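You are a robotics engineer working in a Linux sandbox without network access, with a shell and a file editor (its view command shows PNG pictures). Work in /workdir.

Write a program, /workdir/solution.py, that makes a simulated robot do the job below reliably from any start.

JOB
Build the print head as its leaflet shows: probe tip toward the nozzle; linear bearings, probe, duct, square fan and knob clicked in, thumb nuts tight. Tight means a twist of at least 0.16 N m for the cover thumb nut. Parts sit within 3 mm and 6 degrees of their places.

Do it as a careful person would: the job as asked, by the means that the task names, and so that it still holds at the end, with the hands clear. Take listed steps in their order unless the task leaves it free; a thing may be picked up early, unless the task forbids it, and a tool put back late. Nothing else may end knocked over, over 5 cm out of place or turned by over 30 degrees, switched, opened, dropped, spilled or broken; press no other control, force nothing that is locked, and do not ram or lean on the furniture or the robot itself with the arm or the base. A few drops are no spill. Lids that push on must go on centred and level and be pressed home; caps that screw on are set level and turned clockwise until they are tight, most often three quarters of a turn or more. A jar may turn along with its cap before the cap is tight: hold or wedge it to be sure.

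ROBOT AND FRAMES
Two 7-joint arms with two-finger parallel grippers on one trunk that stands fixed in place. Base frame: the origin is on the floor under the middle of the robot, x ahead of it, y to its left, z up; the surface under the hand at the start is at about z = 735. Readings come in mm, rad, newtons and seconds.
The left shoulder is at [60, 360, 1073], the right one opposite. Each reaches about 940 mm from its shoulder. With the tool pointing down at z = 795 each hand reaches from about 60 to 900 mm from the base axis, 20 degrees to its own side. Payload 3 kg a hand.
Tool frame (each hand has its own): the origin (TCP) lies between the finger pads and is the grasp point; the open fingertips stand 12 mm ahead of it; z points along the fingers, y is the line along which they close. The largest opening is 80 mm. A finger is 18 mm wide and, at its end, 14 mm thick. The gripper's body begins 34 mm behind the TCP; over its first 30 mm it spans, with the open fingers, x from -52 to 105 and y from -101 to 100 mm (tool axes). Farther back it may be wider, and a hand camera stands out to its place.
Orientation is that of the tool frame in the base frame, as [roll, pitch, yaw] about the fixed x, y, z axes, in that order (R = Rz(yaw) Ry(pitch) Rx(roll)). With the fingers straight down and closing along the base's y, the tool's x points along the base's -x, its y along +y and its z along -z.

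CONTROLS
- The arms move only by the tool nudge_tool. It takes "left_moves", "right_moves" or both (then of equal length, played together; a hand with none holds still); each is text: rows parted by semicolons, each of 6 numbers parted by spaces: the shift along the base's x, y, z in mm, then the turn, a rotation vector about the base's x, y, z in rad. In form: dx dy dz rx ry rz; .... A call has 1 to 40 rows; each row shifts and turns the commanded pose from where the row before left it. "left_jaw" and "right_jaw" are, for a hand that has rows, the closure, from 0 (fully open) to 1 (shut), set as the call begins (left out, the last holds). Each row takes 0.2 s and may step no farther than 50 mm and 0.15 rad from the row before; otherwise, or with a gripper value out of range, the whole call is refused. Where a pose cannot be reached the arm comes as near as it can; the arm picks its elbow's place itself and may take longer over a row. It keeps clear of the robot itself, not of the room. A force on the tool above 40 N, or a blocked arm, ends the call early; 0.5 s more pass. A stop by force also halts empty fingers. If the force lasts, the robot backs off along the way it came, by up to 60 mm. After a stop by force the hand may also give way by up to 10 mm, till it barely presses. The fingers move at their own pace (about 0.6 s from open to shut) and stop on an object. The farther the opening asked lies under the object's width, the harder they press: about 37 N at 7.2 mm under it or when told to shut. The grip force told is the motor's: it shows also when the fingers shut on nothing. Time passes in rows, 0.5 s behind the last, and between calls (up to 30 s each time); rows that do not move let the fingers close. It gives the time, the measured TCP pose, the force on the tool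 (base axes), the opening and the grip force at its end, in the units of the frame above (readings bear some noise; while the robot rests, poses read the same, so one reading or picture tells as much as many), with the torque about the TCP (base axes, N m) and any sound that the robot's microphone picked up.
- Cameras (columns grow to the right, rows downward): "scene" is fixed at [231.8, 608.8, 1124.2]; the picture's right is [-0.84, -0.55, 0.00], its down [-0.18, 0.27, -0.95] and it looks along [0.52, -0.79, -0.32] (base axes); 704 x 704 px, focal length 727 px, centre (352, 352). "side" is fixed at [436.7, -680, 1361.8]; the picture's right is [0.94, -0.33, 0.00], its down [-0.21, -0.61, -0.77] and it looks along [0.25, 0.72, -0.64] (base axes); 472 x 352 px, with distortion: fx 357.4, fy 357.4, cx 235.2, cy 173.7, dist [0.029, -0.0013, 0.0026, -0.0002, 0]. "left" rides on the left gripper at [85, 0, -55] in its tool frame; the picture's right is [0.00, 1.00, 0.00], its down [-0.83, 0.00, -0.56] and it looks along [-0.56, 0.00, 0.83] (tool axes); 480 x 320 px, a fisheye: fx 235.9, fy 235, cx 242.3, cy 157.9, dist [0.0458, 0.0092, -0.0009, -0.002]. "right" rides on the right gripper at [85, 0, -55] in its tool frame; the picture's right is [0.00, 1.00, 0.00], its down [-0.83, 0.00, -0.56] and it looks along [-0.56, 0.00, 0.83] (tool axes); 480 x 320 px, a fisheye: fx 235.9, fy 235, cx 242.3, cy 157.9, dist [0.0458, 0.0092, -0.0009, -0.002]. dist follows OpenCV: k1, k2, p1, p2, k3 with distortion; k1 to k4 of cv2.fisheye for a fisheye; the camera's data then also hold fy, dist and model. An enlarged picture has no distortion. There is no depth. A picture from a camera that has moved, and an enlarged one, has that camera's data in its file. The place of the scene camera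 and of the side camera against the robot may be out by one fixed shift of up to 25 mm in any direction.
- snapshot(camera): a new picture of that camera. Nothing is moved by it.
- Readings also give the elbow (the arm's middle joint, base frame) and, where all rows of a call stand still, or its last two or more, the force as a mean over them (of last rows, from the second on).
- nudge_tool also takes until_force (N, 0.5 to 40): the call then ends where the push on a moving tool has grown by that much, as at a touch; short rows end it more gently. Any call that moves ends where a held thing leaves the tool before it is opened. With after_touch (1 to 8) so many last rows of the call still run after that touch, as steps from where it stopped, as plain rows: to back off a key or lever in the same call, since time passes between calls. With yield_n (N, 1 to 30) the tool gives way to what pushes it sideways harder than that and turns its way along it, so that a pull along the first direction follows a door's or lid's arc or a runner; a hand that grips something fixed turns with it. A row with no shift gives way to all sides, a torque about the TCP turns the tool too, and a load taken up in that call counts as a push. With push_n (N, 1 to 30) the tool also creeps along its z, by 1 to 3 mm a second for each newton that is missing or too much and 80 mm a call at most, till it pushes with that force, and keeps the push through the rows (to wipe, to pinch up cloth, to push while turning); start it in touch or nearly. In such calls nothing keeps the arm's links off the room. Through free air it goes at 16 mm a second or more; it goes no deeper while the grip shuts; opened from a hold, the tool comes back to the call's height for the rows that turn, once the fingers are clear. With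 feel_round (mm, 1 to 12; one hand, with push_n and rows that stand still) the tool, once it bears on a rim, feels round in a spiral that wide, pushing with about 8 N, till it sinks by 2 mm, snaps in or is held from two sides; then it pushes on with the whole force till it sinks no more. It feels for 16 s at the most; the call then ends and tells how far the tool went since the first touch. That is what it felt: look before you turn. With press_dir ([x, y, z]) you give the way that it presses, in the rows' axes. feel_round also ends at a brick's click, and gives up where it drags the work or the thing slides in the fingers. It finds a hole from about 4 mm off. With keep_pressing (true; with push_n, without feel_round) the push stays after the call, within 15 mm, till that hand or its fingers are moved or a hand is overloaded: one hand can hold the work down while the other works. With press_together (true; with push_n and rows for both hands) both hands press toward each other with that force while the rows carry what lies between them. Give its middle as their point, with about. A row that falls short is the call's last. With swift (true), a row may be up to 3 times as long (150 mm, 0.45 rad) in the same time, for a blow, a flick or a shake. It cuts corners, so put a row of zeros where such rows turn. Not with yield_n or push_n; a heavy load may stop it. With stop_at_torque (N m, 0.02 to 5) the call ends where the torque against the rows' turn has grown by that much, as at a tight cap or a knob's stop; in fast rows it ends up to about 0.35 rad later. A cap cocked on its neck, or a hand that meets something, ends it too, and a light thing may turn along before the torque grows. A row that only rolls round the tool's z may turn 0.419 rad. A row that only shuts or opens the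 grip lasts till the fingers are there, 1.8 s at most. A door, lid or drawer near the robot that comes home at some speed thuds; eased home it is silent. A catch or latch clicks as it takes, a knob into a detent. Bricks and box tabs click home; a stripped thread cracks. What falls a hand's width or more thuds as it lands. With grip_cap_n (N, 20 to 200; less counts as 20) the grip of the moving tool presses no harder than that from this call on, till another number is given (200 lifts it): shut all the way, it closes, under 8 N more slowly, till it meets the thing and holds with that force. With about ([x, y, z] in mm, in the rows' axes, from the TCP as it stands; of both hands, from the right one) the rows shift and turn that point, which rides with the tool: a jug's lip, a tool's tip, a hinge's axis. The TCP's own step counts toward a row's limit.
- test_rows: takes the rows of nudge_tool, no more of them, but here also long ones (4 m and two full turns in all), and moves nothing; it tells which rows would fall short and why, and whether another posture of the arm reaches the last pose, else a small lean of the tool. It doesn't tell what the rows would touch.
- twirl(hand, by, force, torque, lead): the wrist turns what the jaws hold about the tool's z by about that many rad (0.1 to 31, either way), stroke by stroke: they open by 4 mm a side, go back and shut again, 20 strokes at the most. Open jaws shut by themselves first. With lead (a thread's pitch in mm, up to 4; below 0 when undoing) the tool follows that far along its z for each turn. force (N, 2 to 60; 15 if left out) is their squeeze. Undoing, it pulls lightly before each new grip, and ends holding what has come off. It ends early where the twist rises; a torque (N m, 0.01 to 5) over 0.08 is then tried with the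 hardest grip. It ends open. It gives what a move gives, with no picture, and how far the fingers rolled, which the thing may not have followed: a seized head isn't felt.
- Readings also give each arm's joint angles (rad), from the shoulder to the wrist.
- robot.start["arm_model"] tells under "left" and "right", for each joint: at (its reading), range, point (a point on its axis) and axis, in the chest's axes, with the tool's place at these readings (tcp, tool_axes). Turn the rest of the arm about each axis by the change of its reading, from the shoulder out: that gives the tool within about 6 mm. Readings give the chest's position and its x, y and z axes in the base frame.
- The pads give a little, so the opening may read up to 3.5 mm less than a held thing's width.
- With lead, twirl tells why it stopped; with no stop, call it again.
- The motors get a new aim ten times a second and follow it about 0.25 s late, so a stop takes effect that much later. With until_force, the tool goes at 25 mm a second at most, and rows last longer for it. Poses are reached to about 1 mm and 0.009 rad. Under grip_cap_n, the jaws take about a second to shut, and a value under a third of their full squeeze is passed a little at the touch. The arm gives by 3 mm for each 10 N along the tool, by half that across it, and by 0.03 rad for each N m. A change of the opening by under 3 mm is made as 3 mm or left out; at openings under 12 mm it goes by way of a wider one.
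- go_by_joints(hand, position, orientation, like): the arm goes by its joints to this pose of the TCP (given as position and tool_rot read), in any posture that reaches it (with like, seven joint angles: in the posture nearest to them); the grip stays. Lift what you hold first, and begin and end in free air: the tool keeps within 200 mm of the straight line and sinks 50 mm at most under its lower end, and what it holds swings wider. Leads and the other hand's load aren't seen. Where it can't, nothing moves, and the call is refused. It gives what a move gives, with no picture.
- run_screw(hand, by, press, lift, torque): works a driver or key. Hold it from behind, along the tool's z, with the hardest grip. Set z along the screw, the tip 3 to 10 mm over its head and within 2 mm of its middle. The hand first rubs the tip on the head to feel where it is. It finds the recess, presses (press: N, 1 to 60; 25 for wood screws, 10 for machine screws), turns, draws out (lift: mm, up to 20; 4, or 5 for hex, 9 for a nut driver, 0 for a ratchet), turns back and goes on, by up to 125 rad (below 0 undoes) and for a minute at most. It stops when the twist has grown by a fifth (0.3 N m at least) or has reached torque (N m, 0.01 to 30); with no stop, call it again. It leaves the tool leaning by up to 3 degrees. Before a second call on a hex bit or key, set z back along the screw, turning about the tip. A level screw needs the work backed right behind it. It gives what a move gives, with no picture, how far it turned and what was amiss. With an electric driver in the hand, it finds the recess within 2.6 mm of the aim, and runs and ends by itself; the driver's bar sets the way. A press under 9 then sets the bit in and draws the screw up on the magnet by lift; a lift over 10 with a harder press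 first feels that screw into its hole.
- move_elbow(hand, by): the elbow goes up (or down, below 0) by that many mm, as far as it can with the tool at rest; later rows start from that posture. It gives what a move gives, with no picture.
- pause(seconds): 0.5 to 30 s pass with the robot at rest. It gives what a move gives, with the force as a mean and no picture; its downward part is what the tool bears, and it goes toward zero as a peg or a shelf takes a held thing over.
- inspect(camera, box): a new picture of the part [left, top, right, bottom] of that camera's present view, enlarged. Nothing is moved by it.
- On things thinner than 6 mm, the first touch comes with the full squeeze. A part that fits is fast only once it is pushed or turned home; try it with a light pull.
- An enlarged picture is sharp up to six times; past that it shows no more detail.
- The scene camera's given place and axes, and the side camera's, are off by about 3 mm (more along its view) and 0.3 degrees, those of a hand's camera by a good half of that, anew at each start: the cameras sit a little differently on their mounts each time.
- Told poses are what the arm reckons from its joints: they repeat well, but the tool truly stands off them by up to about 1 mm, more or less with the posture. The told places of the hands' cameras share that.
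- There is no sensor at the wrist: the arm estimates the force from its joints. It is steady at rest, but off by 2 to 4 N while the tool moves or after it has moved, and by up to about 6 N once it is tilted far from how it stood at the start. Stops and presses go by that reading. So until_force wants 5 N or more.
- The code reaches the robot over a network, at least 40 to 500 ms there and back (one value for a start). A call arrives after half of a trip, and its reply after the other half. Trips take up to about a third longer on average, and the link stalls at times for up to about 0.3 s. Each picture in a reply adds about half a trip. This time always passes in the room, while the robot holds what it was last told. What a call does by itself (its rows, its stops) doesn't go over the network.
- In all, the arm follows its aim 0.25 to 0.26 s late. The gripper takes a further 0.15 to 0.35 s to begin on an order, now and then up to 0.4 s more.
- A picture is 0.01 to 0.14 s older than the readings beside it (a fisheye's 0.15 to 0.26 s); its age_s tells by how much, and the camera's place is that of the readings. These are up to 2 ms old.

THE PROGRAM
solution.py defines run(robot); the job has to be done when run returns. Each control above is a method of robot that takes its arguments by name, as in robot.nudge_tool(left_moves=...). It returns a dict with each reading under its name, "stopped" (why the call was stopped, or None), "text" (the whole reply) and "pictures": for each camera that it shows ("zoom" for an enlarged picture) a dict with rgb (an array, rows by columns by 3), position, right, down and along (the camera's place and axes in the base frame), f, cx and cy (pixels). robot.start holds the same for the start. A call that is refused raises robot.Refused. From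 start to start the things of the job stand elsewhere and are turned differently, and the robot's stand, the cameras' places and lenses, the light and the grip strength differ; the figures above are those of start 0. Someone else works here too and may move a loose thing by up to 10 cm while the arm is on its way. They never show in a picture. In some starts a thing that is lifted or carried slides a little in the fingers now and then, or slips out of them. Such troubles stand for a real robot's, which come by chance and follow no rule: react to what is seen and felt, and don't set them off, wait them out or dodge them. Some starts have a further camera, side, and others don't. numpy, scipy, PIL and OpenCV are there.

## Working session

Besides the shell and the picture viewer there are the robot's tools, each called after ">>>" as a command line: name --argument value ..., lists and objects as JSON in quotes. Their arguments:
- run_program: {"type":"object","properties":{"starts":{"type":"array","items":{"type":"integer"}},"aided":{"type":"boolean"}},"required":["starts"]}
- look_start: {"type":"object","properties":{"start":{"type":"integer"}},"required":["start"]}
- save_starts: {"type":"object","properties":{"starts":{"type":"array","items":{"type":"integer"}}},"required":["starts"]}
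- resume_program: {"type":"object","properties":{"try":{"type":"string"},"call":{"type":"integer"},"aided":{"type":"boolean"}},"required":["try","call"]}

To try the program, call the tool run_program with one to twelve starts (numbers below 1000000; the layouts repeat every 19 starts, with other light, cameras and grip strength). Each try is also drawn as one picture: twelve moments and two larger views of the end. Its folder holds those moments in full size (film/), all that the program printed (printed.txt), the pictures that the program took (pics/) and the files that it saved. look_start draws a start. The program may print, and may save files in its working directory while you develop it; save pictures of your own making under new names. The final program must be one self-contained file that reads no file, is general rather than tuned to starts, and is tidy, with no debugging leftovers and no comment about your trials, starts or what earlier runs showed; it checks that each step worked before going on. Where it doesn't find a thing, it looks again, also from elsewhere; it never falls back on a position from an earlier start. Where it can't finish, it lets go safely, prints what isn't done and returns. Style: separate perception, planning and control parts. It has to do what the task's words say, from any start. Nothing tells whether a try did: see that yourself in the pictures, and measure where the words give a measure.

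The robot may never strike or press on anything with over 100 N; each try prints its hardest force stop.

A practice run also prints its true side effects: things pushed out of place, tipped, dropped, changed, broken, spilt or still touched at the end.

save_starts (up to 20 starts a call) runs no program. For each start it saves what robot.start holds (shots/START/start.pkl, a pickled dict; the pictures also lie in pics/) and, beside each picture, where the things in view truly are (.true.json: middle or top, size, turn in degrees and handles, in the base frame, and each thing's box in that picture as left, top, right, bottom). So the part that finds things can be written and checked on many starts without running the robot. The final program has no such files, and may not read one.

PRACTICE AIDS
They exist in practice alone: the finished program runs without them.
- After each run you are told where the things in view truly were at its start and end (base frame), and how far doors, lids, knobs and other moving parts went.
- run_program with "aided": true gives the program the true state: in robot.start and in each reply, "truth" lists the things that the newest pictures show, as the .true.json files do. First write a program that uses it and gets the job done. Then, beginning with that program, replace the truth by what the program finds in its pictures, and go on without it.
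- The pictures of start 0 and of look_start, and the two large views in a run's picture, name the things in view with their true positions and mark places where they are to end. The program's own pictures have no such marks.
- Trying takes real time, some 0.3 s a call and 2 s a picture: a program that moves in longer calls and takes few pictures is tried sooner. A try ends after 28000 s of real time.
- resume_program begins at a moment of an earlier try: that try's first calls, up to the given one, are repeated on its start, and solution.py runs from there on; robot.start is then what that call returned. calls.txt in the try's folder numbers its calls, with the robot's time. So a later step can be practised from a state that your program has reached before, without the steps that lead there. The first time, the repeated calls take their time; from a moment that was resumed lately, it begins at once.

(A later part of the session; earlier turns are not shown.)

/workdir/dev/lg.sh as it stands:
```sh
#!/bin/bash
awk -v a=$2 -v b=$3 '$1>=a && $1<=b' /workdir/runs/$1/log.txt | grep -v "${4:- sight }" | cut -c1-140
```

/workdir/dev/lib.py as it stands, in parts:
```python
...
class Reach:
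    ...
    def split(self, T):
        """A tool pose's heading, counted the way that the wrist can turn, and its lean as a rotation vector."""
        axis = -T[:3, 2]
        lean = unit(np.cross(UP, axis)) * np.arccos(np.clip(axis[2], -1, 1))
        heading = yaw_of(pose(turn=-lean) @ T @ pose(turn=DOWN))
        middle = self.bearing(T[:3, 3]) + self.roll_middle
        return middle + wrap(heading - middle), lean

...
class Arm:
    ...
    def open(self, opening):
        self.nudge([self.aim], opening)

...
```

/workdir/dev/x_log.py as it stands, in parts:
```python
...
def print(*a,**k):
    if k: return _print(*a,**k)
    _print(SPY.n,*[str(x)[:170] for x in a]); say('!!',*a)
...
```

```bash
cd /workdir; sed -n 95,254p src/20_kit.py
```

```text
    solids += [(post(6, 6.5, 17.6, x), 'orange') for x in (-42, 42)]
    return Shape(solids, [rim(12.3, 6.5), rim(12.3, 0)] + [rim(2.8, z, x) for x in (-42, 42) for z in (0, 17.6)])


def ring_shape(radius, height, chamfer, colour, rims):
    solid = np.r_[post(radius, chamfer, height - chamfer, sides=32), post(radius - chamfer, 0, height, sides=32)]
    return Shape([(solid, colour)], [rim(r, z) for r in rims for z in (0, height)], spacing=0.6)


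def cover_shape():
    holes = ((4.05, 0), (3.7, -42), (3.7, 42))
    return Shape([(block(100, 32, 0, 7, corner=5.2), 'white')], [rim(r, z, x) for r, x in holes for z in (0, 7)])


def nut_shape():
    return Shape([(post(10.7, 4.6, 12.9, sides=48), 'red'), (post(7, 0, 4.6), 'red')], [rim(4.55, 13), rim(2.8, 13), rim(2.8, 0)], 0.6)


def knob_shape():
    cap = np.r_[post(8, 7.2, 9.2, sides=32), lay(circle(7.2), 10)]
    return Shape([(post(11.8, 0.3, 7.2, sides=48), 'yellow'), (cap, 'yellow')], [rim(2.7, 0)], 0.6)


def fan_shape():
    return Shape([(block(41, 41, 0, 10, corner=3.1), 'black')], [rim(17.9, 10), rim(6, 10)] + [rim(2.5, 10, *p) for p in square_of(16)])


@lru_cache(maxsize=None)
def hand_shape(opening):
    """The gripper in its tool frame: fingers, palm, the box on its back and the wrist."""
    solids = []
    for side in (-1, 1):
        def section(width, inner, outer, z):
            return lay(rectangle(width, outer - inner, 0, side * (opening + inner + outer) / 2), z)
        solids += [np.r_[section(12, 0, 14.5, 12), section(18, 0, 14.5, 9), section(18, 0, 15, -6)],
                   np.r_[section(18, 6, 15, -6), section(21, 11, 26.5, -23), section(21, 11, 26.5, -35)]]
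    solids.append(np.concatenate([lay(rectangle(x, y), z) for x, y, z in
                                  ((34, 194, -34), (42, 206, -42), (64, 206, -95), (44, 206, -126))]))
    solids += [block(26, 36, -86, -44, -40), post(65, -260, -100, sides=12)]
    return Shape([(s, 'white') for s in solids], spacing=20)


def pads_shape(opening):
    """The two faces of each finger pad that the hand's camera sees, in the tool frame."""
    faces = []
    for side in (-1, 1):
        faces += [block(0.02, 9.4, -5.15, 9.7, 9, side * (opening + 9.4) / 2), block(18, 8.1, -5.15, -5.13, 0, side * (opening + 8.1) / 2)]
    return Shape([(s, 'black') for s in faces], spacing=0.6)


@dataclass(frozen=True)
class Grip:
    """A way to hold a part, in the part's frame."""
    x: float
    y: float
    closing: float      # the direction along which the fingers close
    width: float
    tips: float         # the fingertips' height over the part's base
    cost: float = 0.0


@dataclass(eq=False)
class Kind:
    """One kind of part."""
    name: str
    shape: Shape
    cue: str            # the colour by which it is first spotted
    turns: int          # how many turned poses look and fit alike; 0 for a round part
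    grips: list
    reversible: bool = False    # whether it is the same upside down

    def yaws(self, step):
        return np.arange(0, 2 * np.pi / self.turns, step) if self.turns else [0.0]

    @cached_property
    def twins(self):
        """The turns that change nothing."""
        return [level_pose(yaw=yaw) for yaw in np.linspace(0, 2 * np.pi, self.turns or 36, endpoint=False)]

    def tumbles(self, step):
        """Turns that cover all the ways in which the part may lie after a fall."""
        tilts = np.linspace(0, np.pi, 2 * round(np.pi / 2 / step) + 1)
        spread = [(tilt, step / max(np.sin(tilt), 0.01)) for tilt in tilts]
        if self.shape.axis:
            across = np.cross(UP, self.shape.axis)
            return [level_pose(yaw=yaw) @ pose(turn=(tilt - np.pi / 2) * across) for tilt, wide in spread for yaw in self.yaws(wide)]
        return [level_pose(yaw=swing) @ pose(turn=(tilt, 0, 0)) @ level_pose(yaw=yaw)
                for tilt, wide in spread for swing in np.arange(0, 2 * np.pi, wide) for yaw in self.yaws(step)]

    def tilt(self, up):
        """How far the part is from lying as it should, with this direction of its own upward."""
        if self.shape.axis:
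            return np.arcsin(min(abs(up @ self.shape.axis), 1))
        return np.arccos(np.clip(abs(up[2]) if self.reversible else up[2], -1, 1))

    def righted(self, T):
        """Of the poses that look like T, the most upright one."""
        axis, turns = (self.shape.axis, 72) if self.shape.axis else ((0, 1, 0), 1 + self.reversible)
        return min((T @ turned_about(self.shape.middle, np.multiply(axis, 2 * np.pi * k / turns)) for k in range(turns)), key=tilt_of)

    def like(self, T, other):
        """Of the poses that look like T, the one that is turned least from the other."""
        yaw = yaw_of(inverse(T) @ other)
        return T @ level_pose(yaw=yaw - wrap(yaw, 2 * np.pi / self.turns) if self.turns else yaw)


@dataclass(eq=False)
class Seat:
    """Where a part belongs, in the carriage's frame."""
    kind: Kind
    place: tuple
    entry: float        # how far over its seat the part is clear of what it goes on or in
    fixing: str = 'rests'
    slide: float = 0.0  # the last stretch, which it has to go without being held
    centres: bool = True    # whether it leads the part to its middle

    @property
    def pose(self):
        return pose(self.place)


TABLE_Z = 735.0
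ALONG_X, ALONG_Y = 0.0, np.pi / 2
HAND_CAMERA = Shape([(block(40, 32, -88, -48, 91), 'black')], spacing=20)

CARRIAGE = Kind('carriage', carriage_shape(), 'teal', 1, [Grip(-16, -20, ALONG_X, 28.4, 23), Grip(-16, -20, ALONG_Y, 32.4, 23)])
PROBE = Kind('probe', probe_shape(), 'orange', 1,
             [Grip(0, -19.3, ALONG_X, 12, 1), Grip(0, 0, ALONG_Y, 44, 1, 1), Grip(0, 0, ALONG_X, 12, 1), Grip(0, 19.3, ALONG_X, 12, 1, 1)])
BEARING = Kind('bearing', bearing_shape(), 'metal', 2, [Grip(0, 0, ALONG_X, 24, 7.5), Grip(0, 0, ALONG_Y, 15, 1.5, 1)])
DUCT = Kind('duct', duct_shape(), 'purple', 1, [Grip(-8, 1.5, ALONG_X, 38, 4), Grip(0, 0, ALONG_Y, 16, 5, 0.5)])
BLOWER = Kind('blower', blower_shape(), 'black', 1, [Grip(-15, -1.2, ALONG_Y, 51.6, 8.5), Grip(0, 0, ALONG_X, 46, 3, 1)])
HOT_END = Kind('hot end', hot_end_shape(), 'blue', 1, [Grip(0, 0, ALONG_X, 22, 6.5), Grip(0, -13, ALONG_Y, 52, 3, 6)], True)
MOTOR = Kind('motor', motor_shape(), 'metal', 4, [Grip(0, 0, ALONG_Y, 5, 39), Grip(0, 0, ALONG_X, 42, 14, 1)])
BODY = Kind('extruder body', body_shape(), 'orange', 1, [Grip(24, 0, ALONG_Y, 38, 1), Grip(-30, 0, ALONG_Y, 38, 1, 6)])
IDLER = Kind('idler wheel', ring_shape(8, 10, 0.5, 'metal', (6.15, 4.7, 3.25)), 'metal', 0, [Grip(0, 0, ALONG_Y, 16, 1.5)], True)
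GEAR = Kind('drive gear', ring_shape(7, 14, 0.3, 'yellow', (3.3,)), 'yellow', 0, [Grip(0, 0, ALONG_Y, 14, 6)])
COVER = Kind('cover', cover_shape(), 'white', 2, [Grip(-8, 0, ALONG_Y, 32, 1), Grip(30, 0, ALONG_Y, 32, 1, 6)], True)
NUT = Kind('thumb nut', nut_shape(), 'red', 0, [Grip(0, 0, ALONG_Y, 22, 2.5)])
KNOB = Kind('knob', knob_shape(), 'yellow', 0, [Grip(0, 0, ALONG_Y, 24, 1)])
FAN = Kind('square fan', fan_shape(), 'black', 4, [Grip(0, 0, ALONG_X, 41, 1.5)])
KINDS = (PROBE, BEARING, DUCT, BLOWER, HOT_END, MOTOR, BODY, IDLER, GEAR, COVER, NUT, KNOB, FAN)

# The leaflet's steps, in its order.
SEATS = (Seat(PROBE, (-51, -36, 13.9), 8, 'clicks', slide=2, centres=False),
         Seat(BEARING, (-38, 63, 5.9), 6, 'clicks'),
         Seat(BEARING, (22, 63, 5.9), 6, 'clicks'),
         Seat(DUCT, (21, -66, 5.9), 8.3, 'clicks'),
         Seat(BLOWER, (34, -30, 5.9), 11.5, slide=7.5),
         Seat(HOT_END, (-16, -20, 29.9), 3.1),
         Seat(MOTOR, (-8, 22, 5.9), 9),
         Seat(BODY, (-8, 22, 29.9), 34),
         Seat(IDLER, (-25, 22, 36.4), 10.5),
         Seat(GEAR, (-8, 22, 31.8), 31),
         Seat(COVER, (-8, 22, 47.5), 16.5),
         Seat(NUT, (-50, 22, 54.5), 9.5, 'screws'),
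         Seat(NUT, (34, 22, 54.5), 9.5, 'screws'),
         Seat(KNOB, (-8, 22, 56), 7, 'clicks'),
         Seat(FAN, (-16, -20, 46.5), 5, 'clicks'))
```

```bash
cd /workdir; for s in 60 62 64 65 67; do ls runs/032_start$s | tr '\n' ' '; echo; done; grep -n -i "hardest\|force stop" -r runs/032_start60/*.txt | head -3 | cut -c1-200; sed -n 612,613p runs/032_start60/calls.txt | cut -c1-600
```

```text
calls.txt calls2.txt film film.png log.pkl log.txt pics printed.txt solution.py 
calls.txt calls2.txt film film.png log.pkl log.txt pics printed.txt solution.py 
calls.txt calls2.txt film film.png log.pkl log.txt pics printed.txt solution.py 
calls.txt calls2.txt film film.png log.pkl log.txt pics printed.txt solution.py 
calls.txt calls2.txt film film.png log.pkl log.txt pics printed.txt solution.py 
612 1128.3 s nudge_tool
613 1129.7 s nudge_tool
```

```bash
cd /workdir; cat runs/032_start57/printed.txt | cut -c1-160; cat runs/032_start65/printed.txt | cut -c1-160; grep -n "!!" runs/032_start57/log.txt | cut -c1-100
```

```text
185 Trying again: the bearing slid in the fingers
253 Trying again: the blower is not where it was seen
303 Trying again: the right hand stopped in row 2 (right hand): the held thing left the tool; the commanded pose is now the measured one
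342 Trying again: the hot end did not go in as it was held
749 Trying again: the fingers missed the knob
828 The print head is built.
real 2353 cpu 193
101 Trying again: something is in the way over the bearing
628 The print head is built.
real 1747 cpu 69
84:185 !! Trying again: the bearing slid in the fingers
123:253 !! Trying again: the blower is not where it was seen
155:303 !! Trying again: the right hand stopped in row 2 (right hand): the held thing left the tool;
171:342 !! Trying again: the hot end did not go in as it was held
414:749 !! Trying again: the fingers missed the knob
453:828 !! The print head is built.
```

```bash
cd /workdir/dev; ./lg.sh 032_start57 290 400 | cut -c1-125; echo ......; ./lg.sh 032_start57 715 790 | cut -c1-135; echo ....; ./lg.sh 032_start65 95 125
```

```text
293 fit_flat [ 0.5  0.1 -0.1][0.  0.  0.2] 0.89
293 fit_seated [-0.6 -0.1 -0.8][ 0.1  0.1 -0. ] 0.68
293 > mount ======== hot end
295 > take hot end [ 534.9 -344.1  742.9] 0.94 v2 right g0 f1 lean 0.00 play 14 cost 0.0
299 lower 12 False [ 0.9  0.2 -0.4] []
300 fit_closely [-0.3 -1.5 -0.1][-0.  -0.  -0.3] 0.67 0.83
301 lower 10 False [-0.5 -0.4 -0.1] []
303 !! Trying again: the right hand stopped in row 2 (right hand): the held thing left the tool; the commanded pose is now th
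305 > mount ======== hot end
307 sight_carriage 0.88 [674.3 -40.7 735. ]
315 strange_spots [array([ 527.2, -351. ,  745. ]), array([ 509.2, -327. ,  790. ]), array([ 518.2, -378. ,  790. ]), array([
323 sight_fallen hot end 0.86 [ 528.4 -338.1  742.6] tilt 5
323 > take hot end [ 527.8 -337.8  743. ] 1.00 v2 right g0 f0 lean 0.00 play 14 cost 0.2
328 lower 12 False [0.9 1.5 0. ] []
329 fit_closely [-0.6  1.6  0.4][0.  0.  0.1] 0.74 0.87
330 lower 10 False [-0.8 -0.4 -0.2] []
332 < take 21.2
334 fit_held [-2.5 -0.1  1.9][ 0.   4.4 -0. ] 0.88
335 fit_flat [-0.5 -0.4  0.2][ 0. -0.  0.] 0.89
336 > lay_down [518.8 -67.5 735. ]
338 fit_held [-0.  0. -0.][-0.   0.9  0. ] 0.91
340 lower 8 True [0.7 0.4 4.2] []
342 !! Trying again: the hot end did not go in as it was held
344 > mount ======== hot end
346 sight_carriage 0.89 [674.  -40.7 735. ]
352 strange_spots [array([518.8, -39.5, 745. ]), array([524.8, -69.5, 787. ]), array([479.8, -30.5, 805. ])]
358 sight_fallen hot end 0.88 [519.7 -53.6 743.1] tilt 0
358 > take hot end [519.7 -53.6 743. ] 1.00 v2 left g0 f1 lean 0.00 play 14 cost 0.0
364 lower 12 False [-0.6  0.3 -0.8] ['snap']
365 fit_closely [ 0.8  0.  -0.2][-0.   0.   0.1] 0.67 0.90
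366 lower 10 False [-0.   0.5 -0.4] ['snap']
368 < take 21.2
370 fit_held [ 0.  -0.   0.3][-0.2  0.1 -0.1] 0.87
371 fit_flat [-0.  -0.4  0. ][ 0.  -0.   0.4] 0.94
373 fit_flat [ 0.1 -0.3  1.3][ 0.   0.  -0.7] 0.83
374 fit_held [0.  0.  0.3][-0.4  0.1 -0.5] 0.87
379 lower 12 False [0.3 0.  4.6] []
383 fit_flat [ 0.1  0.1 -1.1][ 0.   0.  -0.1] 0.89
383 fit_seated [-0.4 -0.4  0.2][ 0.1  0.3 -0.2] 0.91
383 > mount ======== motor
383 > take motor [664.6 138.5 763.5] 0.89 v4 left g0 f0 lean 0.00 play 14 cost 0.1
387 lower 12 False [ 0.2 -0.5  0.4] []
388 fit_closely [-0.   0.1 -0.5][-0.  -0.  -0.2] 0.94 0.95
389 lower 10 False [-0.  -0.3  0.1] []
391 < take 4.9
394 fit_held [ 0.  -0.  -0.2][-0.2  0.3  0.1] 0.87
395 fit_flat [-0.3 -0.5 -0.2][ 0.   0.  -1.1] 0.87
397 fit_flat [-0.   0.2  1.3][0.  0.  0.2] 0.82
398 fit_held [ 0.  -0.1 -0.2][-0.2  0.3  0.2] 0.89
......
715 fit_swivelled [-0.2 -0.   0. ][0.  0.  0.1] 0.85
716 < turn_nut 36.31 0.09 push 5.6
717 fit_swivelled [-0.1  0.1  0.1][ 0.   0.  -0.3] 0.85
718 < turn_nut 36.56 0.11 push 5.2
719 fit_swivelled [ 0.1 -0.  -0.4][0.  0.  0.2] 0.82
720 < turn_nut 36.81 0.05 push 5.1
721 fit_swivelled [-0.  -0.2 -0.1][0. 0. 0.] 0.80
722 < turn_nut 37.06 0.23 push 5.0
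723 fit_swivelled [ 0.1 -0.   0. ][0.  0.  0.1] 0.79
724 < turn_nut 37.31 -0.10 push 4.9
725 fit_swivelled [ 0.   0.  -0.1][0. 0. 0.] 0.82
726 < turn_nut 37.56 0.32 push 4.8
727 fit_swivelled [-0.2  0.5  0.1][ 0.   0.  -0.6] 0.84
728 < turn_nut 37.81 0.17 push 4.7
729 fit_swivelled [ 0.1 -0.4 -0.1][0.  0.  0.3] 0.87
730 < turn_nut 38.06 0.17 push 4.7
731 fit_swivelled [-0.7  0.4  0.1][ 0.   0.  -0.6] 0.84
732 < turn_nut 38.31 0.24 push 4.8
733 fit_swivelled [-1.9  4.7  0.3][ 0.   0.  -7.3] 0.81
734 < turn_nut 38.34 0.17 push 4.8
735 < turn_nut 38.38 0.31 push 4.5
736 < turn_nut 38.41 0.39 push 4.6
737 < turn_nut 38.45 0.38 push 4.5
738 < turn_nut 38.48 0.39 push 4.5
739 fit_swivelled [-3.2  5.1 -0.4][ 0.   0.  -8.3] 0.83
740 < screw True
743 fit_flat [ 0.5 -0.2  0.1][ 0.   0.  -0.2] 0.82
743 fit_seated [ 0.6 -0.3 -0.1][-2.  -2.1 -0. ] 0.87
743 > mount ======== knob
743 > rescue knob
743 way left [735.   87.5 748.9] lean 0.55 > 0.55 open 32 cost 1.2 tilt after 0 [582.1  98.8 749.4]
748 lower 8 True [ 1.3 -0.1 11.1] []
749 !! Trying again: the fingers missed the knob
751 > mount ======== knob
753 sight_carriage 0.77 [681.9   8.9 735. ]
760 strange_spots [array([769.7,  80. , 739. ]), array([760.7,  83. , 760. ]), array([745.7,  77. , 778. ]), array([757.7,  98. , 778. 
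766 sight_fallen knob 0.92 [769.   79.  739.8] tilt 1
766 > take knob [769.   78.9 740.1] 1.00 v2 left g0 f0 lean 0.00 play 14 cost 0.3
770 lower 12 False [-0.3  0.6 -0.5] []
771 fit_closely [-0.1 -0.1 -0.5][-0.  0. -0.] 0.96 0.98
772 lower 10 False [-0.2 -0.  -0. ] []
774 < take 22.9
776 fit_held [-0.  -0.  -0.3][-0.2 -0.6  0. ] 0.86
777 fit_flat [ 0.1 -0.1  0. ][ 0.  -0.   0.2] 0.88
779 fit_flat [-0.2  0.3  0.3][0.  0.  0.1] 0.80
780 fit_held [-0.  -0.  -0.3][-0.  -0.7 -0. ] 0.86
783 lower 12 True [ 0.2 -0.4 11.3] []
786 fit_flat [ 0.1 -0.4 -0.1][ 0.   0.  -0.1] 0.84
787 fit_held [-0.  -0.  -0.1][-0.1 -3.9 -0. ] 0.91
789 lower 12 True [ 0.2  0.  11.2] []
....
96 fit_flat [ 0.5  0.4 -0.4][ 0.   0.  -0.1] 0.91
96 fit_seated [ 0.  -0.  -0.3][-0.6  0.6  0.1] 0.95
96 > mount ======== bearing
96 > take bearing [ 675.7 -120.5  742.5] 0.93 v2 right g0 f0 lean 0.00 play 14 cost 5.8
101 lower 12 True [0.5 0.3 4.6] ['snap']
101 !! Trying again: something is in the way over the bearing
103 > mount ======== bearing
103 > take bearing [ 675.7 -120.5  742.5] 0.93 v2 right g1 f0 lean 0.45 play 14 cost 3.6
107 lower 12 False [-0.1  0.7  0.2] ['snap']
108 fit_closely [ 0.   0.4 -0.3][ 0.  -0.  -0.4] 0.85 0.56
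109 lower 10 False [-0.2  0.6  0.3] ['snap']
111 < take 14.0
111 > lay_down [ 535.  -105.1  735. ]
113 fit_held [-6.2  0.2  5. ][ 0.   2.5 -0.2] 0.23
115 lower 8 False [ 0.2 -0.4  0.7] ['snap']
117 > take bearing [ 535.  -105.1  742.5] 1.00 v2 left g0 f0 lean 0.00 play 14 cost 0.1
123 lower 12 False [-0.4  0.4  0.6] []
124 fit_closely [-0.3 -0.1 -0.7][-0.   0.   3.8] 0.47 0.88
125 lower 10 False [-0.4 -0.5  1.1] []
```

```bash
cd /workdir/dev; cat nuts.py | head -30; python3 nuts.py $(cd ../runs; ls -d 032_*) 2>&1 | cut -c1-170 | head -40
```

```text
import re,sys
for f in sys.argv[1:]:
    out=[]
    for l in open('/workdir/runs/%s/log.txt'%f):
        w=l.replace('[',' ').replace(']',' ').split()
        if 'turn_nut' in l: out.append('%.1f:%s'%(float(w[3]),w[4].replace('0.','.'))); push=w[6]
        if 'fit_swiv' in l:
            sc.append(float(w[8]))
            if abs(float(w[7]))>0.8: out[-1]+='(%s°,p%s)'%(w[7],push)
        if '> screw' in l: out=[]; sc=[]
        if '< screw' in l: print(f,w[0],w[3],'sc %.2f'%min(sc),'n',len(out),'med',sorted(float(o.split(':')[1].split('(')[0]) for o in out)[len(out)*2//5],' '.join(out[-9:]))
032_start57 630 True sc 0.51 n 39 med 0.15 38.8:.24 38.9:.18 38.9:.18(-9.1°,p4.8) 39.2:.11(-13.8°,p4.8) 39.2:.35 39.2:.30 39.3:.31 39.3:.37 39.3:.28(-8.4°,p4.7)
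032_start57 740 True sc 0.72 n 27 med 0.05 37.6:.32 37.8:.17 38.1:.17 38.3:.24(-7.3°,p4.8) 38.3:.17 38.4:.31 38.4:.39 38.5:.38 38.5:.39(-8.3°,p4.5)
032_start58 461 True sc 0.72 n 27 med 0.07 37.6:.20 37.8:.13 38.1:.33 38.3:.20(-11.2°,p4.4) 38.3:.21 38.4:.29 38.4:.23 38.5:.18 38.5:.28(-8.2°,p4.3)
032_start58 567 True sc 0.72 n 27 med 0.01 37.6:.19 37.8:.17 38.1:.14 38.3:.37 38.3:.38 38.4:.36 38.4:.31 38.5:.26 38.5:.29(-3.5°,p3.5)
032_start59 500 True sc 0.63 n 27 med 0.1 37.6:.08 37.8:.25 38.1:.23 38.3:.31(-3.°,p5.0) 38.3:.40 38.4:.45 38.4:.38 38.5:.38 38.5:.19(-9.4°,p4.9)
032_start59 606 True sc 0.72 n 27 med 0.09 37.6:.18 37.8:.19 38.1:.22 38.3:.36(-4.1°,p4.5) 38.3:.41 38.4:.40 38.4:.36 38.5:.36 38.5:.19(-6.2°,p4.5)
032_start60 474 True sc 0.58 n 28 med -0.05 37.8:.06 38.1:.26 38.3:.22 38.6:.15(-12.5°,p3.5) 38.6:.24 38.6:.24 38.7:.32 38.7:.23 38.7:.23(-7.°,p3.4)
032_start60 603 True sc 0.64 n 34 med -0.07 38.7:.03 38.7:-.03 38.7:.00(-6.7°,p2.9) 39.0:.03(-7.1°,p4.1) 39.0:.15 39.0:.05 39.1:.01 39.1:.16 39.2:.03(-4.1°,p3.7)
032_start61 431 True sc 0.73 n 28 med -0.01 37.8:-.10 38.1:.14 38.3:.23 38.6:.15(-13.2°,p4.4) 38.6:.19 38.6:.31 38.7:.34 38.7:.33 38.7:.19(-6.2°,p4.3)
032_start61 549 True sc 0.77 n 28 med 0.04 37.8:.08 38.1:.27 38.3:.25 38.6:.15(-6.7°,p4.4) 38.6:.23 38.6:.22 38.7:.40 38.7:.31 38.7:.20(-7.°,p4.2)
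032_start62 470 True sc 0.75 n 27 med 0.02 37.6:-.07 37.8:.19 38.1:.26 38.3:.21(-3.3°,p5.3) 38.3:.21 38.4:.26 38.4:.26 38.5:.20 38.5:.27(-8.8°,p4.9)
032_start62 588 True sc 0.75 n 28 med 0.03 37.8:.22 38.1:.16 38.3:.24(-0.9°,p4.9) 38.6:.34(-13.7°,p4.8) 38.6:.31 38.6:.42 38.7:.24 38.7:.17 38.7:.42(-7.5°,p4.8)
032_start63 525 True sc 0.68 n 39 med 0.09 38.8:.27 38.9:.19 38.9:.21(-7.4°,p5.1) 39.2:.20(-7.4°,p5.1) 39.2:.29 39.2:.27 39.3:.29 39.3:.10 39.3:.17(-7.7°,p4.8)
032_start63 633 True sc 0.70 n 27 med 0.02 37.6:.06 37.8:.09 38.1:.31 38.3:.33 38.3:.41 38.4:.35 38.4:.34 38.5:.34 38.5:.46(-2.6°,p4.6)
032_start64 487 True sc 0.66 n 28 med 0.0 37.8:.11 38.1:.09 38.3:.27 38.6:.32 38.6:.31 38.6:.32 38.7:.35 38.7:.30 38.7:.29(-7.°,p4.6)
032_start64 596 True sc 0.71 n 27 med -0.03 37.6:.08 37.8:.09 38.1:.31 38.3:.23(-4.3°,p5.2) 38.3:.34 38.4:.36 38.4:.41 38.5:.33 38.5:.31(-4.2°,p5.3)
032_start65 459 True sc 0.49 n 28 med 0.04 37.8:.10 38.1:.20 38.3:.12 38.6:.05(-3.9°,p3.2) 38.6:.12 38.6:.25 38.7:.30 38.7:.32 38.7:.24(-7.7°,p3.0)
032_start65 573 True sc 0.66 n 29 med -0.04 38.1:.25 38.3:.02 38.6:.09(-1.6°,p3.3) 38.8:.15(-13.8°,p3.3) 38.8:.28 38.9:.18 38.9:.25 39.0:.17 39.0:.13(-8.9°,p3.2)
032_start66 529 True sc 0.71 n 28 med -0.05 37.8:-.02 38.1:-.18 38.3:.28 38.6:.28(-4.8°,p4.6) 38.6:.29 38.6:.29 38.7:.24 38.7:.25 38.7:.05(-7.4°,p4.3)
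032_start66 634 True sc 0.69 n 26 med 0.0 37.3:.13 37.6:.22 37.8:.14 38.1:.29 38.1:.32 38.1:.31 38.2:.25 38.2:.22 38.2:.21
032_start67 440 True sc 0.69 n 28 med 0.02 37.8:.13 38.1:.01 38.3:.21 38.6:.20(-7.°,p3.6) 38.6:.18 38.6:.06 38.7:.17 38.7:.24 38.7:.32(-7.4°,p3.6)
032_start67 549 True sc 0.73 n 28 med 0.05 37.8:.24 38.1:.25 38.3:.05 38.6:.14(-5.3°,p3.4) 38.6:.13 38.6:.44 38.7:.34 38.7:.26 38.7:.24(-7.°,p3.4)
032_start68 466 True sc 0.65 n 27 med -0.04 37.6:.20 37.8:-.06 38.1:.24 38.3:.32(-2.1°,p5.0) 38.3:.34 38.4:.35 38.4:.42 38.5:.18 38.5:.21(-5.1°,p4.9)
032_start68 580 True sc 0.75 n 28 med -0.03 37.8:.05 38.1:-.04 38.3:.27(-2.1°,p5.2) 38.6:.13(-12.9°,p5.1) 38.6:.22 38.6:.10 38.7:.08 38.7:.35 38.7:.26(-8.8°,p4.9)
```

```bash
cd /workdir/dev; cat > pokes.py <<'E'
import sys,re,glob,collections
tab=collections.defaultdict(list)
for d in sorted(glob.glob('/workdir/runs/%s*'%sys.argv[1])):
    name=None; n=0; held=False
    for l in list(open(d+'/log.txt'))+['0 > mount ======== end']:
        if '> mount' in l:
            if name and n: tab[name].append(n)
            name=l.split('======== ')[1].strip(); n=0; held=False
        if '< take' in l: held=True
        if '> lay_down' in l or '> screw' in l or '> take' in l: held=False
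        if held and ' lower 12 ' in l: n+=1
for k,v in tab.items(): print('%-14s'%k,' '.join(map(str,v)))
E
python3 pokes.py 032
```

```text
probe          1 1 1 1 1 1 1 1 1 1 1 1
bearing        1 2 1 1 1 1 1 1 1 1 2 1 1 1 1 1 1 1 1 1 1 1 1 1
duct           1 1 6 2 1 1 1 1 1 1 1 1
blower         1 1 1 1 1 1 1 1 1 1 1 1
hot end        1 1 1 2 1 1 1 1 1 1 1 1
motor          1 1 1 1 1 1 1 1 1 1 1 1
extruder body  1 1 1 1 1 1 1 1 1 1 1 1
idler wheel    1 1 1 1 1 1 1 1 1 1 1 1
drive gear     1 1 1 1 1 1 1 1 1 1 3 1
cover          1 1 1 1 1 1 1 1 1 1 1 1
thumb nut      1 1 1 1 1 1 1 1 1 2 4 2 2 1 1 1 1 1 1 1 1 1 1 1
knob           3 1 6 1 2 3 3 2 1 1 3 2
square fan     1 1 1 1 1 6 2 1 1 1 1 1 1
```

```bash
cd /workdir/dev; cat > knob.py <<'E'
import sys,re,glob
part=sys.argv[1]
for pat in sys.argv[2:]:
  for d in sorted(glob.glob('/workdir/runs/%s*'%pat)):
    name=None; held=False; out=[]
    try: L=list(open(d+'/log.txt'))
    except: continue
    for l in L:
        if '> mount' in l: name=l.split('======== ')[1].strip(); held=False
        if name!=part: continue
        w=l.replace('[',' ').replace(']',' ').split()
        if '> take' in l: out.append('%s%s'%('L' if ' left ' in l else 'R', l.split('lean')[1].split()[0]))
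        if '< take' in l: held=True
        if '> lay_down' in l or '> screw' in l or '> take' in l: held=False
        if held and 'fit_held' in l: h='h(%s,%s,t%s)'%(w[2],w[4],w[6])
        if held and ' lower 12 ' in l: out.append('%s>%s,%s,%s'%(h,w[4],w[5],w[6]))
    if out: print(d[-11:],' '.join(out))
E
python3 knob.py knob 032 027; grep -n "def circle" -A4 ../src/10_geometry.py; grep -n "def fit_held" -A22 ../src/32_find.py;  grep -n "def fit_flat" -A12 ../src/32_find.py
```

```text
032_start57 L0.00 h(-0.,-0.3,t-0.7)>0.2,-0.4,11.3 h(-0.,-0.1,t-3.9)>0.2,0.,11.2 h(-0.,-0.,t-4.6)>0.2,-0.3,5.2
032_start58 L0.00 h(-0.,0.6,t-1.)>0.2,-0.4,7.5
032_start59 R0.00 h(-0.,-0.1,t-0.4)>0.2,0.7,12.7 h(-0.,-0.1,t-0.4)>0.3,0.2,12.3 h(-0.,-0.1,t-0.4)>0.1,1.1,11.5 h(-0.,-0.1,t-0.3)>1.1,0.4,13.6 h(-0.,-0.1,t-0.2)>1.,0.1,13.3 h(-0.,-0.1,t-0.1)>0.4,0.1,7.7
032_start60 R0.00 h(-0.,-0.5,t-1.1)>0.4,0.5,6.4
032_start61 R-0.15 h(-0.,0.1,t-0.2)>0.1,-0.3,11.8 h(-0.,0.1,t-0.2)>0.2,0.3,7.1
032_start62 L0.00 R0.00 h(-0.,0.3,t-0.8)>0.7,0.4,12. h(-0.,0.3,t-0.8)>0.5,0.3,11.4 h(-0.,0.3,t-0.8)>0.1,0.5,7.
032_start63 L0.00 h(-0.,0.2,t-0.8)>0.2,-0.5,11.2 h(-0.,0.2,t-0.8)>0.1,-0.7,10.6 h(-0.,0.2,t-0.8)>-0.2,-0.4,6.9
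032_start64 R0.00 h(-0.,0.1,t-0.9)>0.7,0.3,10. h(-0.,0.1,t-0.9)>0.8,0.4,6.
032_start65 R-0.30 h(-0.,-0.3,t-0.1)>0.6,0.2,6.7
032_start66 L0.00 h(-0.,0.1,t-0.5)>-0.1,-0.3,6.3
032_start67 R0.00 h(-0.,0.3,t-0.1)>0.3,0.4,13.3 h(-0.,0.1,t1.4)>0.3,-0.2,12.6 h(-0.,-0.,t2.3)>0.2,0.3,7.3
032_start68 L0.00 h(-0.,-0.4,t-0.7)>0.5,-0.1,11.4 h(-0.,-0.4,t-0.7)>0.3,-0.4,7.1
027_start38 L0.00 h(-0.,0.1,t-1.3)>-0.2,0.3,8.
027_start39 L0.00 h(-0.,0.2,t-1.)>0.1,-0.5,6.8
027_start41 L0.00 h(-0.,0.2,t-0.7)>0.6,-0.2,6.9
027_start42 L0.00 h(-0.,-0.4,t-1.1)>0.7,-0.3,6.6
027_start46 L0.00 h(-0.,-0.2,t-0.6)>0.3,-0.6,6.7
027_start52 R0.00 h(-0.,-0.3,t-1.1)>0.2,0.3,6.7
027_start53 R0.00 L0.00 h(-0.,-0.4,t-1.1)>-0.1,-0.5,6.5
027_start54 L0.00 h(0.,-0.9,t2.)>0.4,0.,14.1 h(0.,-0.9,t1.6)>0.4,0.2,14.3 h(-0.,-0.9,t1.9)>0.2,0.2,14.6 h(-0.,-0.9,t1.8)>0.1,0.2,14.3 h(-0.,-1.,t2.2)>0.1,0.2,14.1 h(-0.,-1.,t1.8)>0.2,0.,14.1 h(-0.,-0.9,t1.4)>0.4,0.4,14.4 h(-0.,-1.,t1.8)>0.2,0.4,13.9 h(-0.,-1.,t1.5)>-0.2,0.2,14.4 h(0.,-1.,t1.2)>0.4,-0.3,14.1 R0.00 L0.00 h(0.,-0.8,t1.2)>0.,-0.4,14.4 h(0.,-0.9,t1.8)>0.3,-0.2,14.6 h(0.,-0.8,t1.3)>0.2,0.1,14.1 h(-0.,-0.8,t1.4)>0.3,-0.3,15. h(0.,-0.5,t2.2)>0.1,-0.,14.4 h(-0.,-0.6,t2.5)>0.7,-0.5,14.3 h(-0.,-0.5,t2.)>0.3,-0.1,14.3 h(0.,-0.6,t2.3)>0.,-0.1,14. h(-0.,-0.6,t2.7)>0.1,0.2,14.5 h(-0.,-0.5,t1.9)>0.9,0.5,13.5 R0.00 h(-0.,-1.2,t2.4)>0.3,0.7,14.7 h(-0.,-1.3,t2.8)>0.1,0.4,15.1 h(-0.,-1.4,t3.4)>0.3,0.2,15.3 h(-0.,-0.1,t0.)>0.5,-0.3,15.1 h(-0.,-0.1,t0.2)>0.3,0.2,15.2 h(-0.,-0.1,t0.3)>0.5,0.5,14.8 h(-0.,-0.1,t0.4)>0.2,0.4,15.1 h(0.,-0.3,t1.)>0.6,0.4,15. h(0.,-0.6,t4.8)>0.3,0.3,15.4 h(0.,-0.6,t5.1)>0.4,0.5,15.3 L0.15 h(0.,-0.,t-1.4)>0.2,-0.4,13.5 h(0.,-0.,t-1.5)>0.,-0.2,13.5 h(0.,-0.,t-1.8)>0.6,-0.2,13.3 h(0.,-0.,t-2.)>-0.7,0.1,13. h(0.,0.,t-2.4)>-0.3,0.1,13.3 h(0.,0.,t-2.6)>0.7,-0.2,13.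 h(0.,0.1,t-2.9)>0.6,-0.3,13. h(0.,0.1,t-3.)>-0.1,0.1,13. h(0.,0.1,t-3.4)>0.1,-0.5,13.3 h(0.,0.1,t-3.6)>0.4,-0.3,13. L-0.15 h(0.,-0.,t-0.)>0.2,-0.5,15.5 h(-2.4,2.4,t11.9)>0.2,0.1,14.5 h(-0.3,-0.3,t13.2)>0.4,-0.2,15.5 h(0.,-0.2,t-1.7)>0.,-1.1,15.6 h(-6.5,6.9,t5.3)>0.,0.,13.3 h(-0.,0.6,t-2.9)>0.2,0.3,12.8 h(0.,-0.2,t-1.4)>0.3,0.,13.1 h(0.,-0.2,t-1.5)>0.3,-0.2,13.1 h(0.,-0.3,t-1.4)>0.1,0.1,12.9 h(0.,-0.4,t-1.4)>0.2,0.6,13.1 R-0.15 R-0.15 h(0.,-0.6,t-1.4)>0.3,0.9,13.7 h(0.,-0.6,t-1.8)>0.7,0.7,14.3 h(0.,-0.6,t-2.)>1.2,0.4,14.2 h(0.,-0.6,t-2.4)>1.,0.6,14. h(0.,-0.6,t-2.8)>1.,-0.1,14. h(0.,-0.6,t-3.)>0.3,0.4,13.7 h(0.,-0.5,t-3.4)>0.7,0.3,13.5 h(0.,-0.5,t-4.)>0.4,0.8,13.4 h(0.,-0.5,t-4.)>0.5,0.7,13.5 h(0.,-0.5,t-4.2)>0.,0.6,13.6 R0.15 h(0.,0.2,t-1.5)>0.1,0.,13.8 h(0.,0.2,t-1.7)>0.1,0.6,13.7 h(0.,0.2,t-1.8)>0.6,0.7,13.2 h(0.,0.1,t-1.9)>0.6,0.2,13.3 h(0.,0.2,t-3.3)>0.4,0.8,13.3 h(0.,0.4,t-5.2)>0.4,0.3,12.8 h(0.,0.4,t-5.4)>0.2,0.7,12.7 h(0.,0.4,t-5.5)>0.2,1.,12.6 h(0.,0.4,t-5.8)>0.6,0.7,12.6 h(0.,0.5,t-7.4)>0.3,0.6,12.4 L-0.15 h(0.,-0.1,t-1.6)>0.5,-0.,13.7 h(0.,-0.1,t-1.9)>0.5,0.1,13.5 h(0.,-0.,t-2.4)>0.7,-0.6,13.6 h(0.,-0.1,t-2.6)>0.4,0.2,13.6 h(0.,-0.,t-3.)>0.8,-0.6,13.5 h(0.,0.,t-3.5)>0.4,-0.,13.1 h(-0.,-0.8,t-1.3)>0.4,-0.6,14.1 h(-0.,-0.8,t-0.9)>-0.,0.3,14.4 h(-0.,-0.8,t-0.9)>0.2,-0.,13.8 h(-0.,-0.9,t-1.1)>0.4,0.4,14.3 L0.15 h(0.,-0.2,t-1.7)>-0.2,-0.6,13.2 h(0.,-0.2,t-1.9)>0.1,-0.3,13.3 h(0.,-0.2,t-2.1)>1.,-0.5,13.3 h(0.,-0.2,t-2.2)>0.8,-0.5,12.8 h(0.,-0.1,t-2.5)>1.1,-0.4,12.9 h(0.,-0.1,t-2.6)>0.8,-0.1,13.1 h(0.,-0.1,t-3.)>0.3,-0.1,12.6 h(0.,-0.1,t-3.2)>0.5,-0.7,12.6 h(0.,-0.,t-3.5)>0.2,-0.7,12.6 h(0.,0.,t-3.9)>0.6,-0.3,12.3 R-0.15 h(0.,0.,t-2.3)>1.3,1.1,13.1 h(0.,-0.,t-2.6)>0.8,0.4,13.2 h(0.,0.,t-2.8)>1.,0.5,13.2 h(0.,0.,t-3.4)>0.6,0.2,13.2 h(0.,0.,t-3.5)>0.2,0.5,13.4 h(0.,0.,t-3.7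)>0.4,0.5,13.4 h(0.,0.,t-4.1)>0.7,0.5,12.8 h(0.,0.,t-4.3)>0.7,0.4,12.7 h(0.,0.,t-4.5)>0.4,0.4,12.5 h(0.,0.,t-4.6)>0.7,-0.1,12.6 R0.15 h(0.,0.3,t-1.3)>0.5,0.4,13.2 h(-0.,0.3,t-1.8)>0.2,0.3,13.5 h(0.,0.5,t-2.9)>0.3,-0.2,13.4 h(0.,0.4,t-3.1)>0.8,0.4,13.4 h(-0.,-0.5,t-0.)>0.3,0.2,14.2 h(0.,0.6,t-4.5)>0.2,0.1,13.2 h(0.,-0.5,t-0.6)>-0.1,0.6,14.3 h(-0.,-0.4,t-1.2)>0.4,-0.,14.4 h(-0.,-0.6,t-0.7)>-0.,0.6,14.2 h(0.,0.5,t-5.3)>0.4,-0.2,13.2
027_start55 R0.00 L0.00 h(-0.,0.1,t-1.)>0.2,0.3,11.2 h(-0.,0.1,t-0.6)>0.3,0.,7.2
027_start56 L0.00 h(-0.,0.2,t-0.6)>0.3,-0.4,11.7 h(-0.,0.2,t-0.4)>0.6,-0.4,7.
85:def circle(radius, x=0.0, y=0.0, sides=32):
86-    a = np.arange(sides) * 2 * np.pi / sides
87-    radius *= 2 / (1 + np.cos(np.pi / sides))
88-    return np.c_[x + radius * np.cos(a), y + radius * np.sin(a)]
89-
136:def fit_held(view, kind, grip, tool, held):
137-    """A held part's pose in the tool's frame, which is `held` unless it has slid, and how well that matches.
138-
139-    One view tells little of the distance, so a small miss is put down to the height at which the part was gripped.
140-    """
141-    shape = kind.shape
142-    swivel = 0.05 if grip.width < 6 else 0.01 if kind.turns else 1e-4
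143-    kept = refine([view], shape, tool @ held, (0.05, 0.7, 0.7, 0.01, 0.02, swivel), tool)
144-    slack = 0.3 + shape.radius / 70
145-    poses = [tool @ pose(turn=(0, pitch, 0)) @ held for pitch in np.linspace(-0.3, 0.3, 13)]
146-    slid = [refine([view], shape, T, (1, 0.7, 1, 0.01, 0.03, swivel), tool)
147-            for T in search([view], shape, poses, shift_grid(10, 1.3 * slack, tool[:3, [0, 2]].T), slack, 2)]
148-    scores = [score(view, shape, T) for T in [kept] + slid]
149-    best = np.argmax(scores) if max(scores) > scores[0] + 0.12 else 0
150-    return inverse(tool) @ ([kept] + slid)[best], scores[best]
151-
152-
153-def fit_seated(views, kind, target):
154-    """The pose of a part that should be at the target."""
155-    T = refine(views, kind.shape, target, (0.4, 0.4, 2, 0.02, 0.02, 0.02 if kind.turns else 1e-4), reaches=(3, 2, 1.4, 1.0, 0.7, 0.5))
156-    return Sighting(kind, T, min(score(view, kind.shape, T) for view in views))
157-
158-
125:def fit_flat(views, shape, T):
126-    T = refine(views, shape, T, (2, 2, 1, 1e-4, 1e-4, 0.02))
127-    return level_pose(*T[:3, 3], yaw_of(T))
128-
129-
130-def fit_swivelled(view, shape, T, pivot):
131-    """The pose of a thing that may have been turned a little, clockwise, about an upright axis through the pivot."""
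132-    poses = [turned_about(pivot, -turn * UP) @ T for turn in np.arange(0, 0.37, 0.03)]
133-    return fit_flat([view], shape, search([view], shape, poses, shift_grid(3, 1), 1.2)[0])
134-
135-
136-def fit_held(view, kind, grip, tool, held):
137-    """A held part's pose in the tool's frame, which is `held` unless it has slid, and how well that matches.
```

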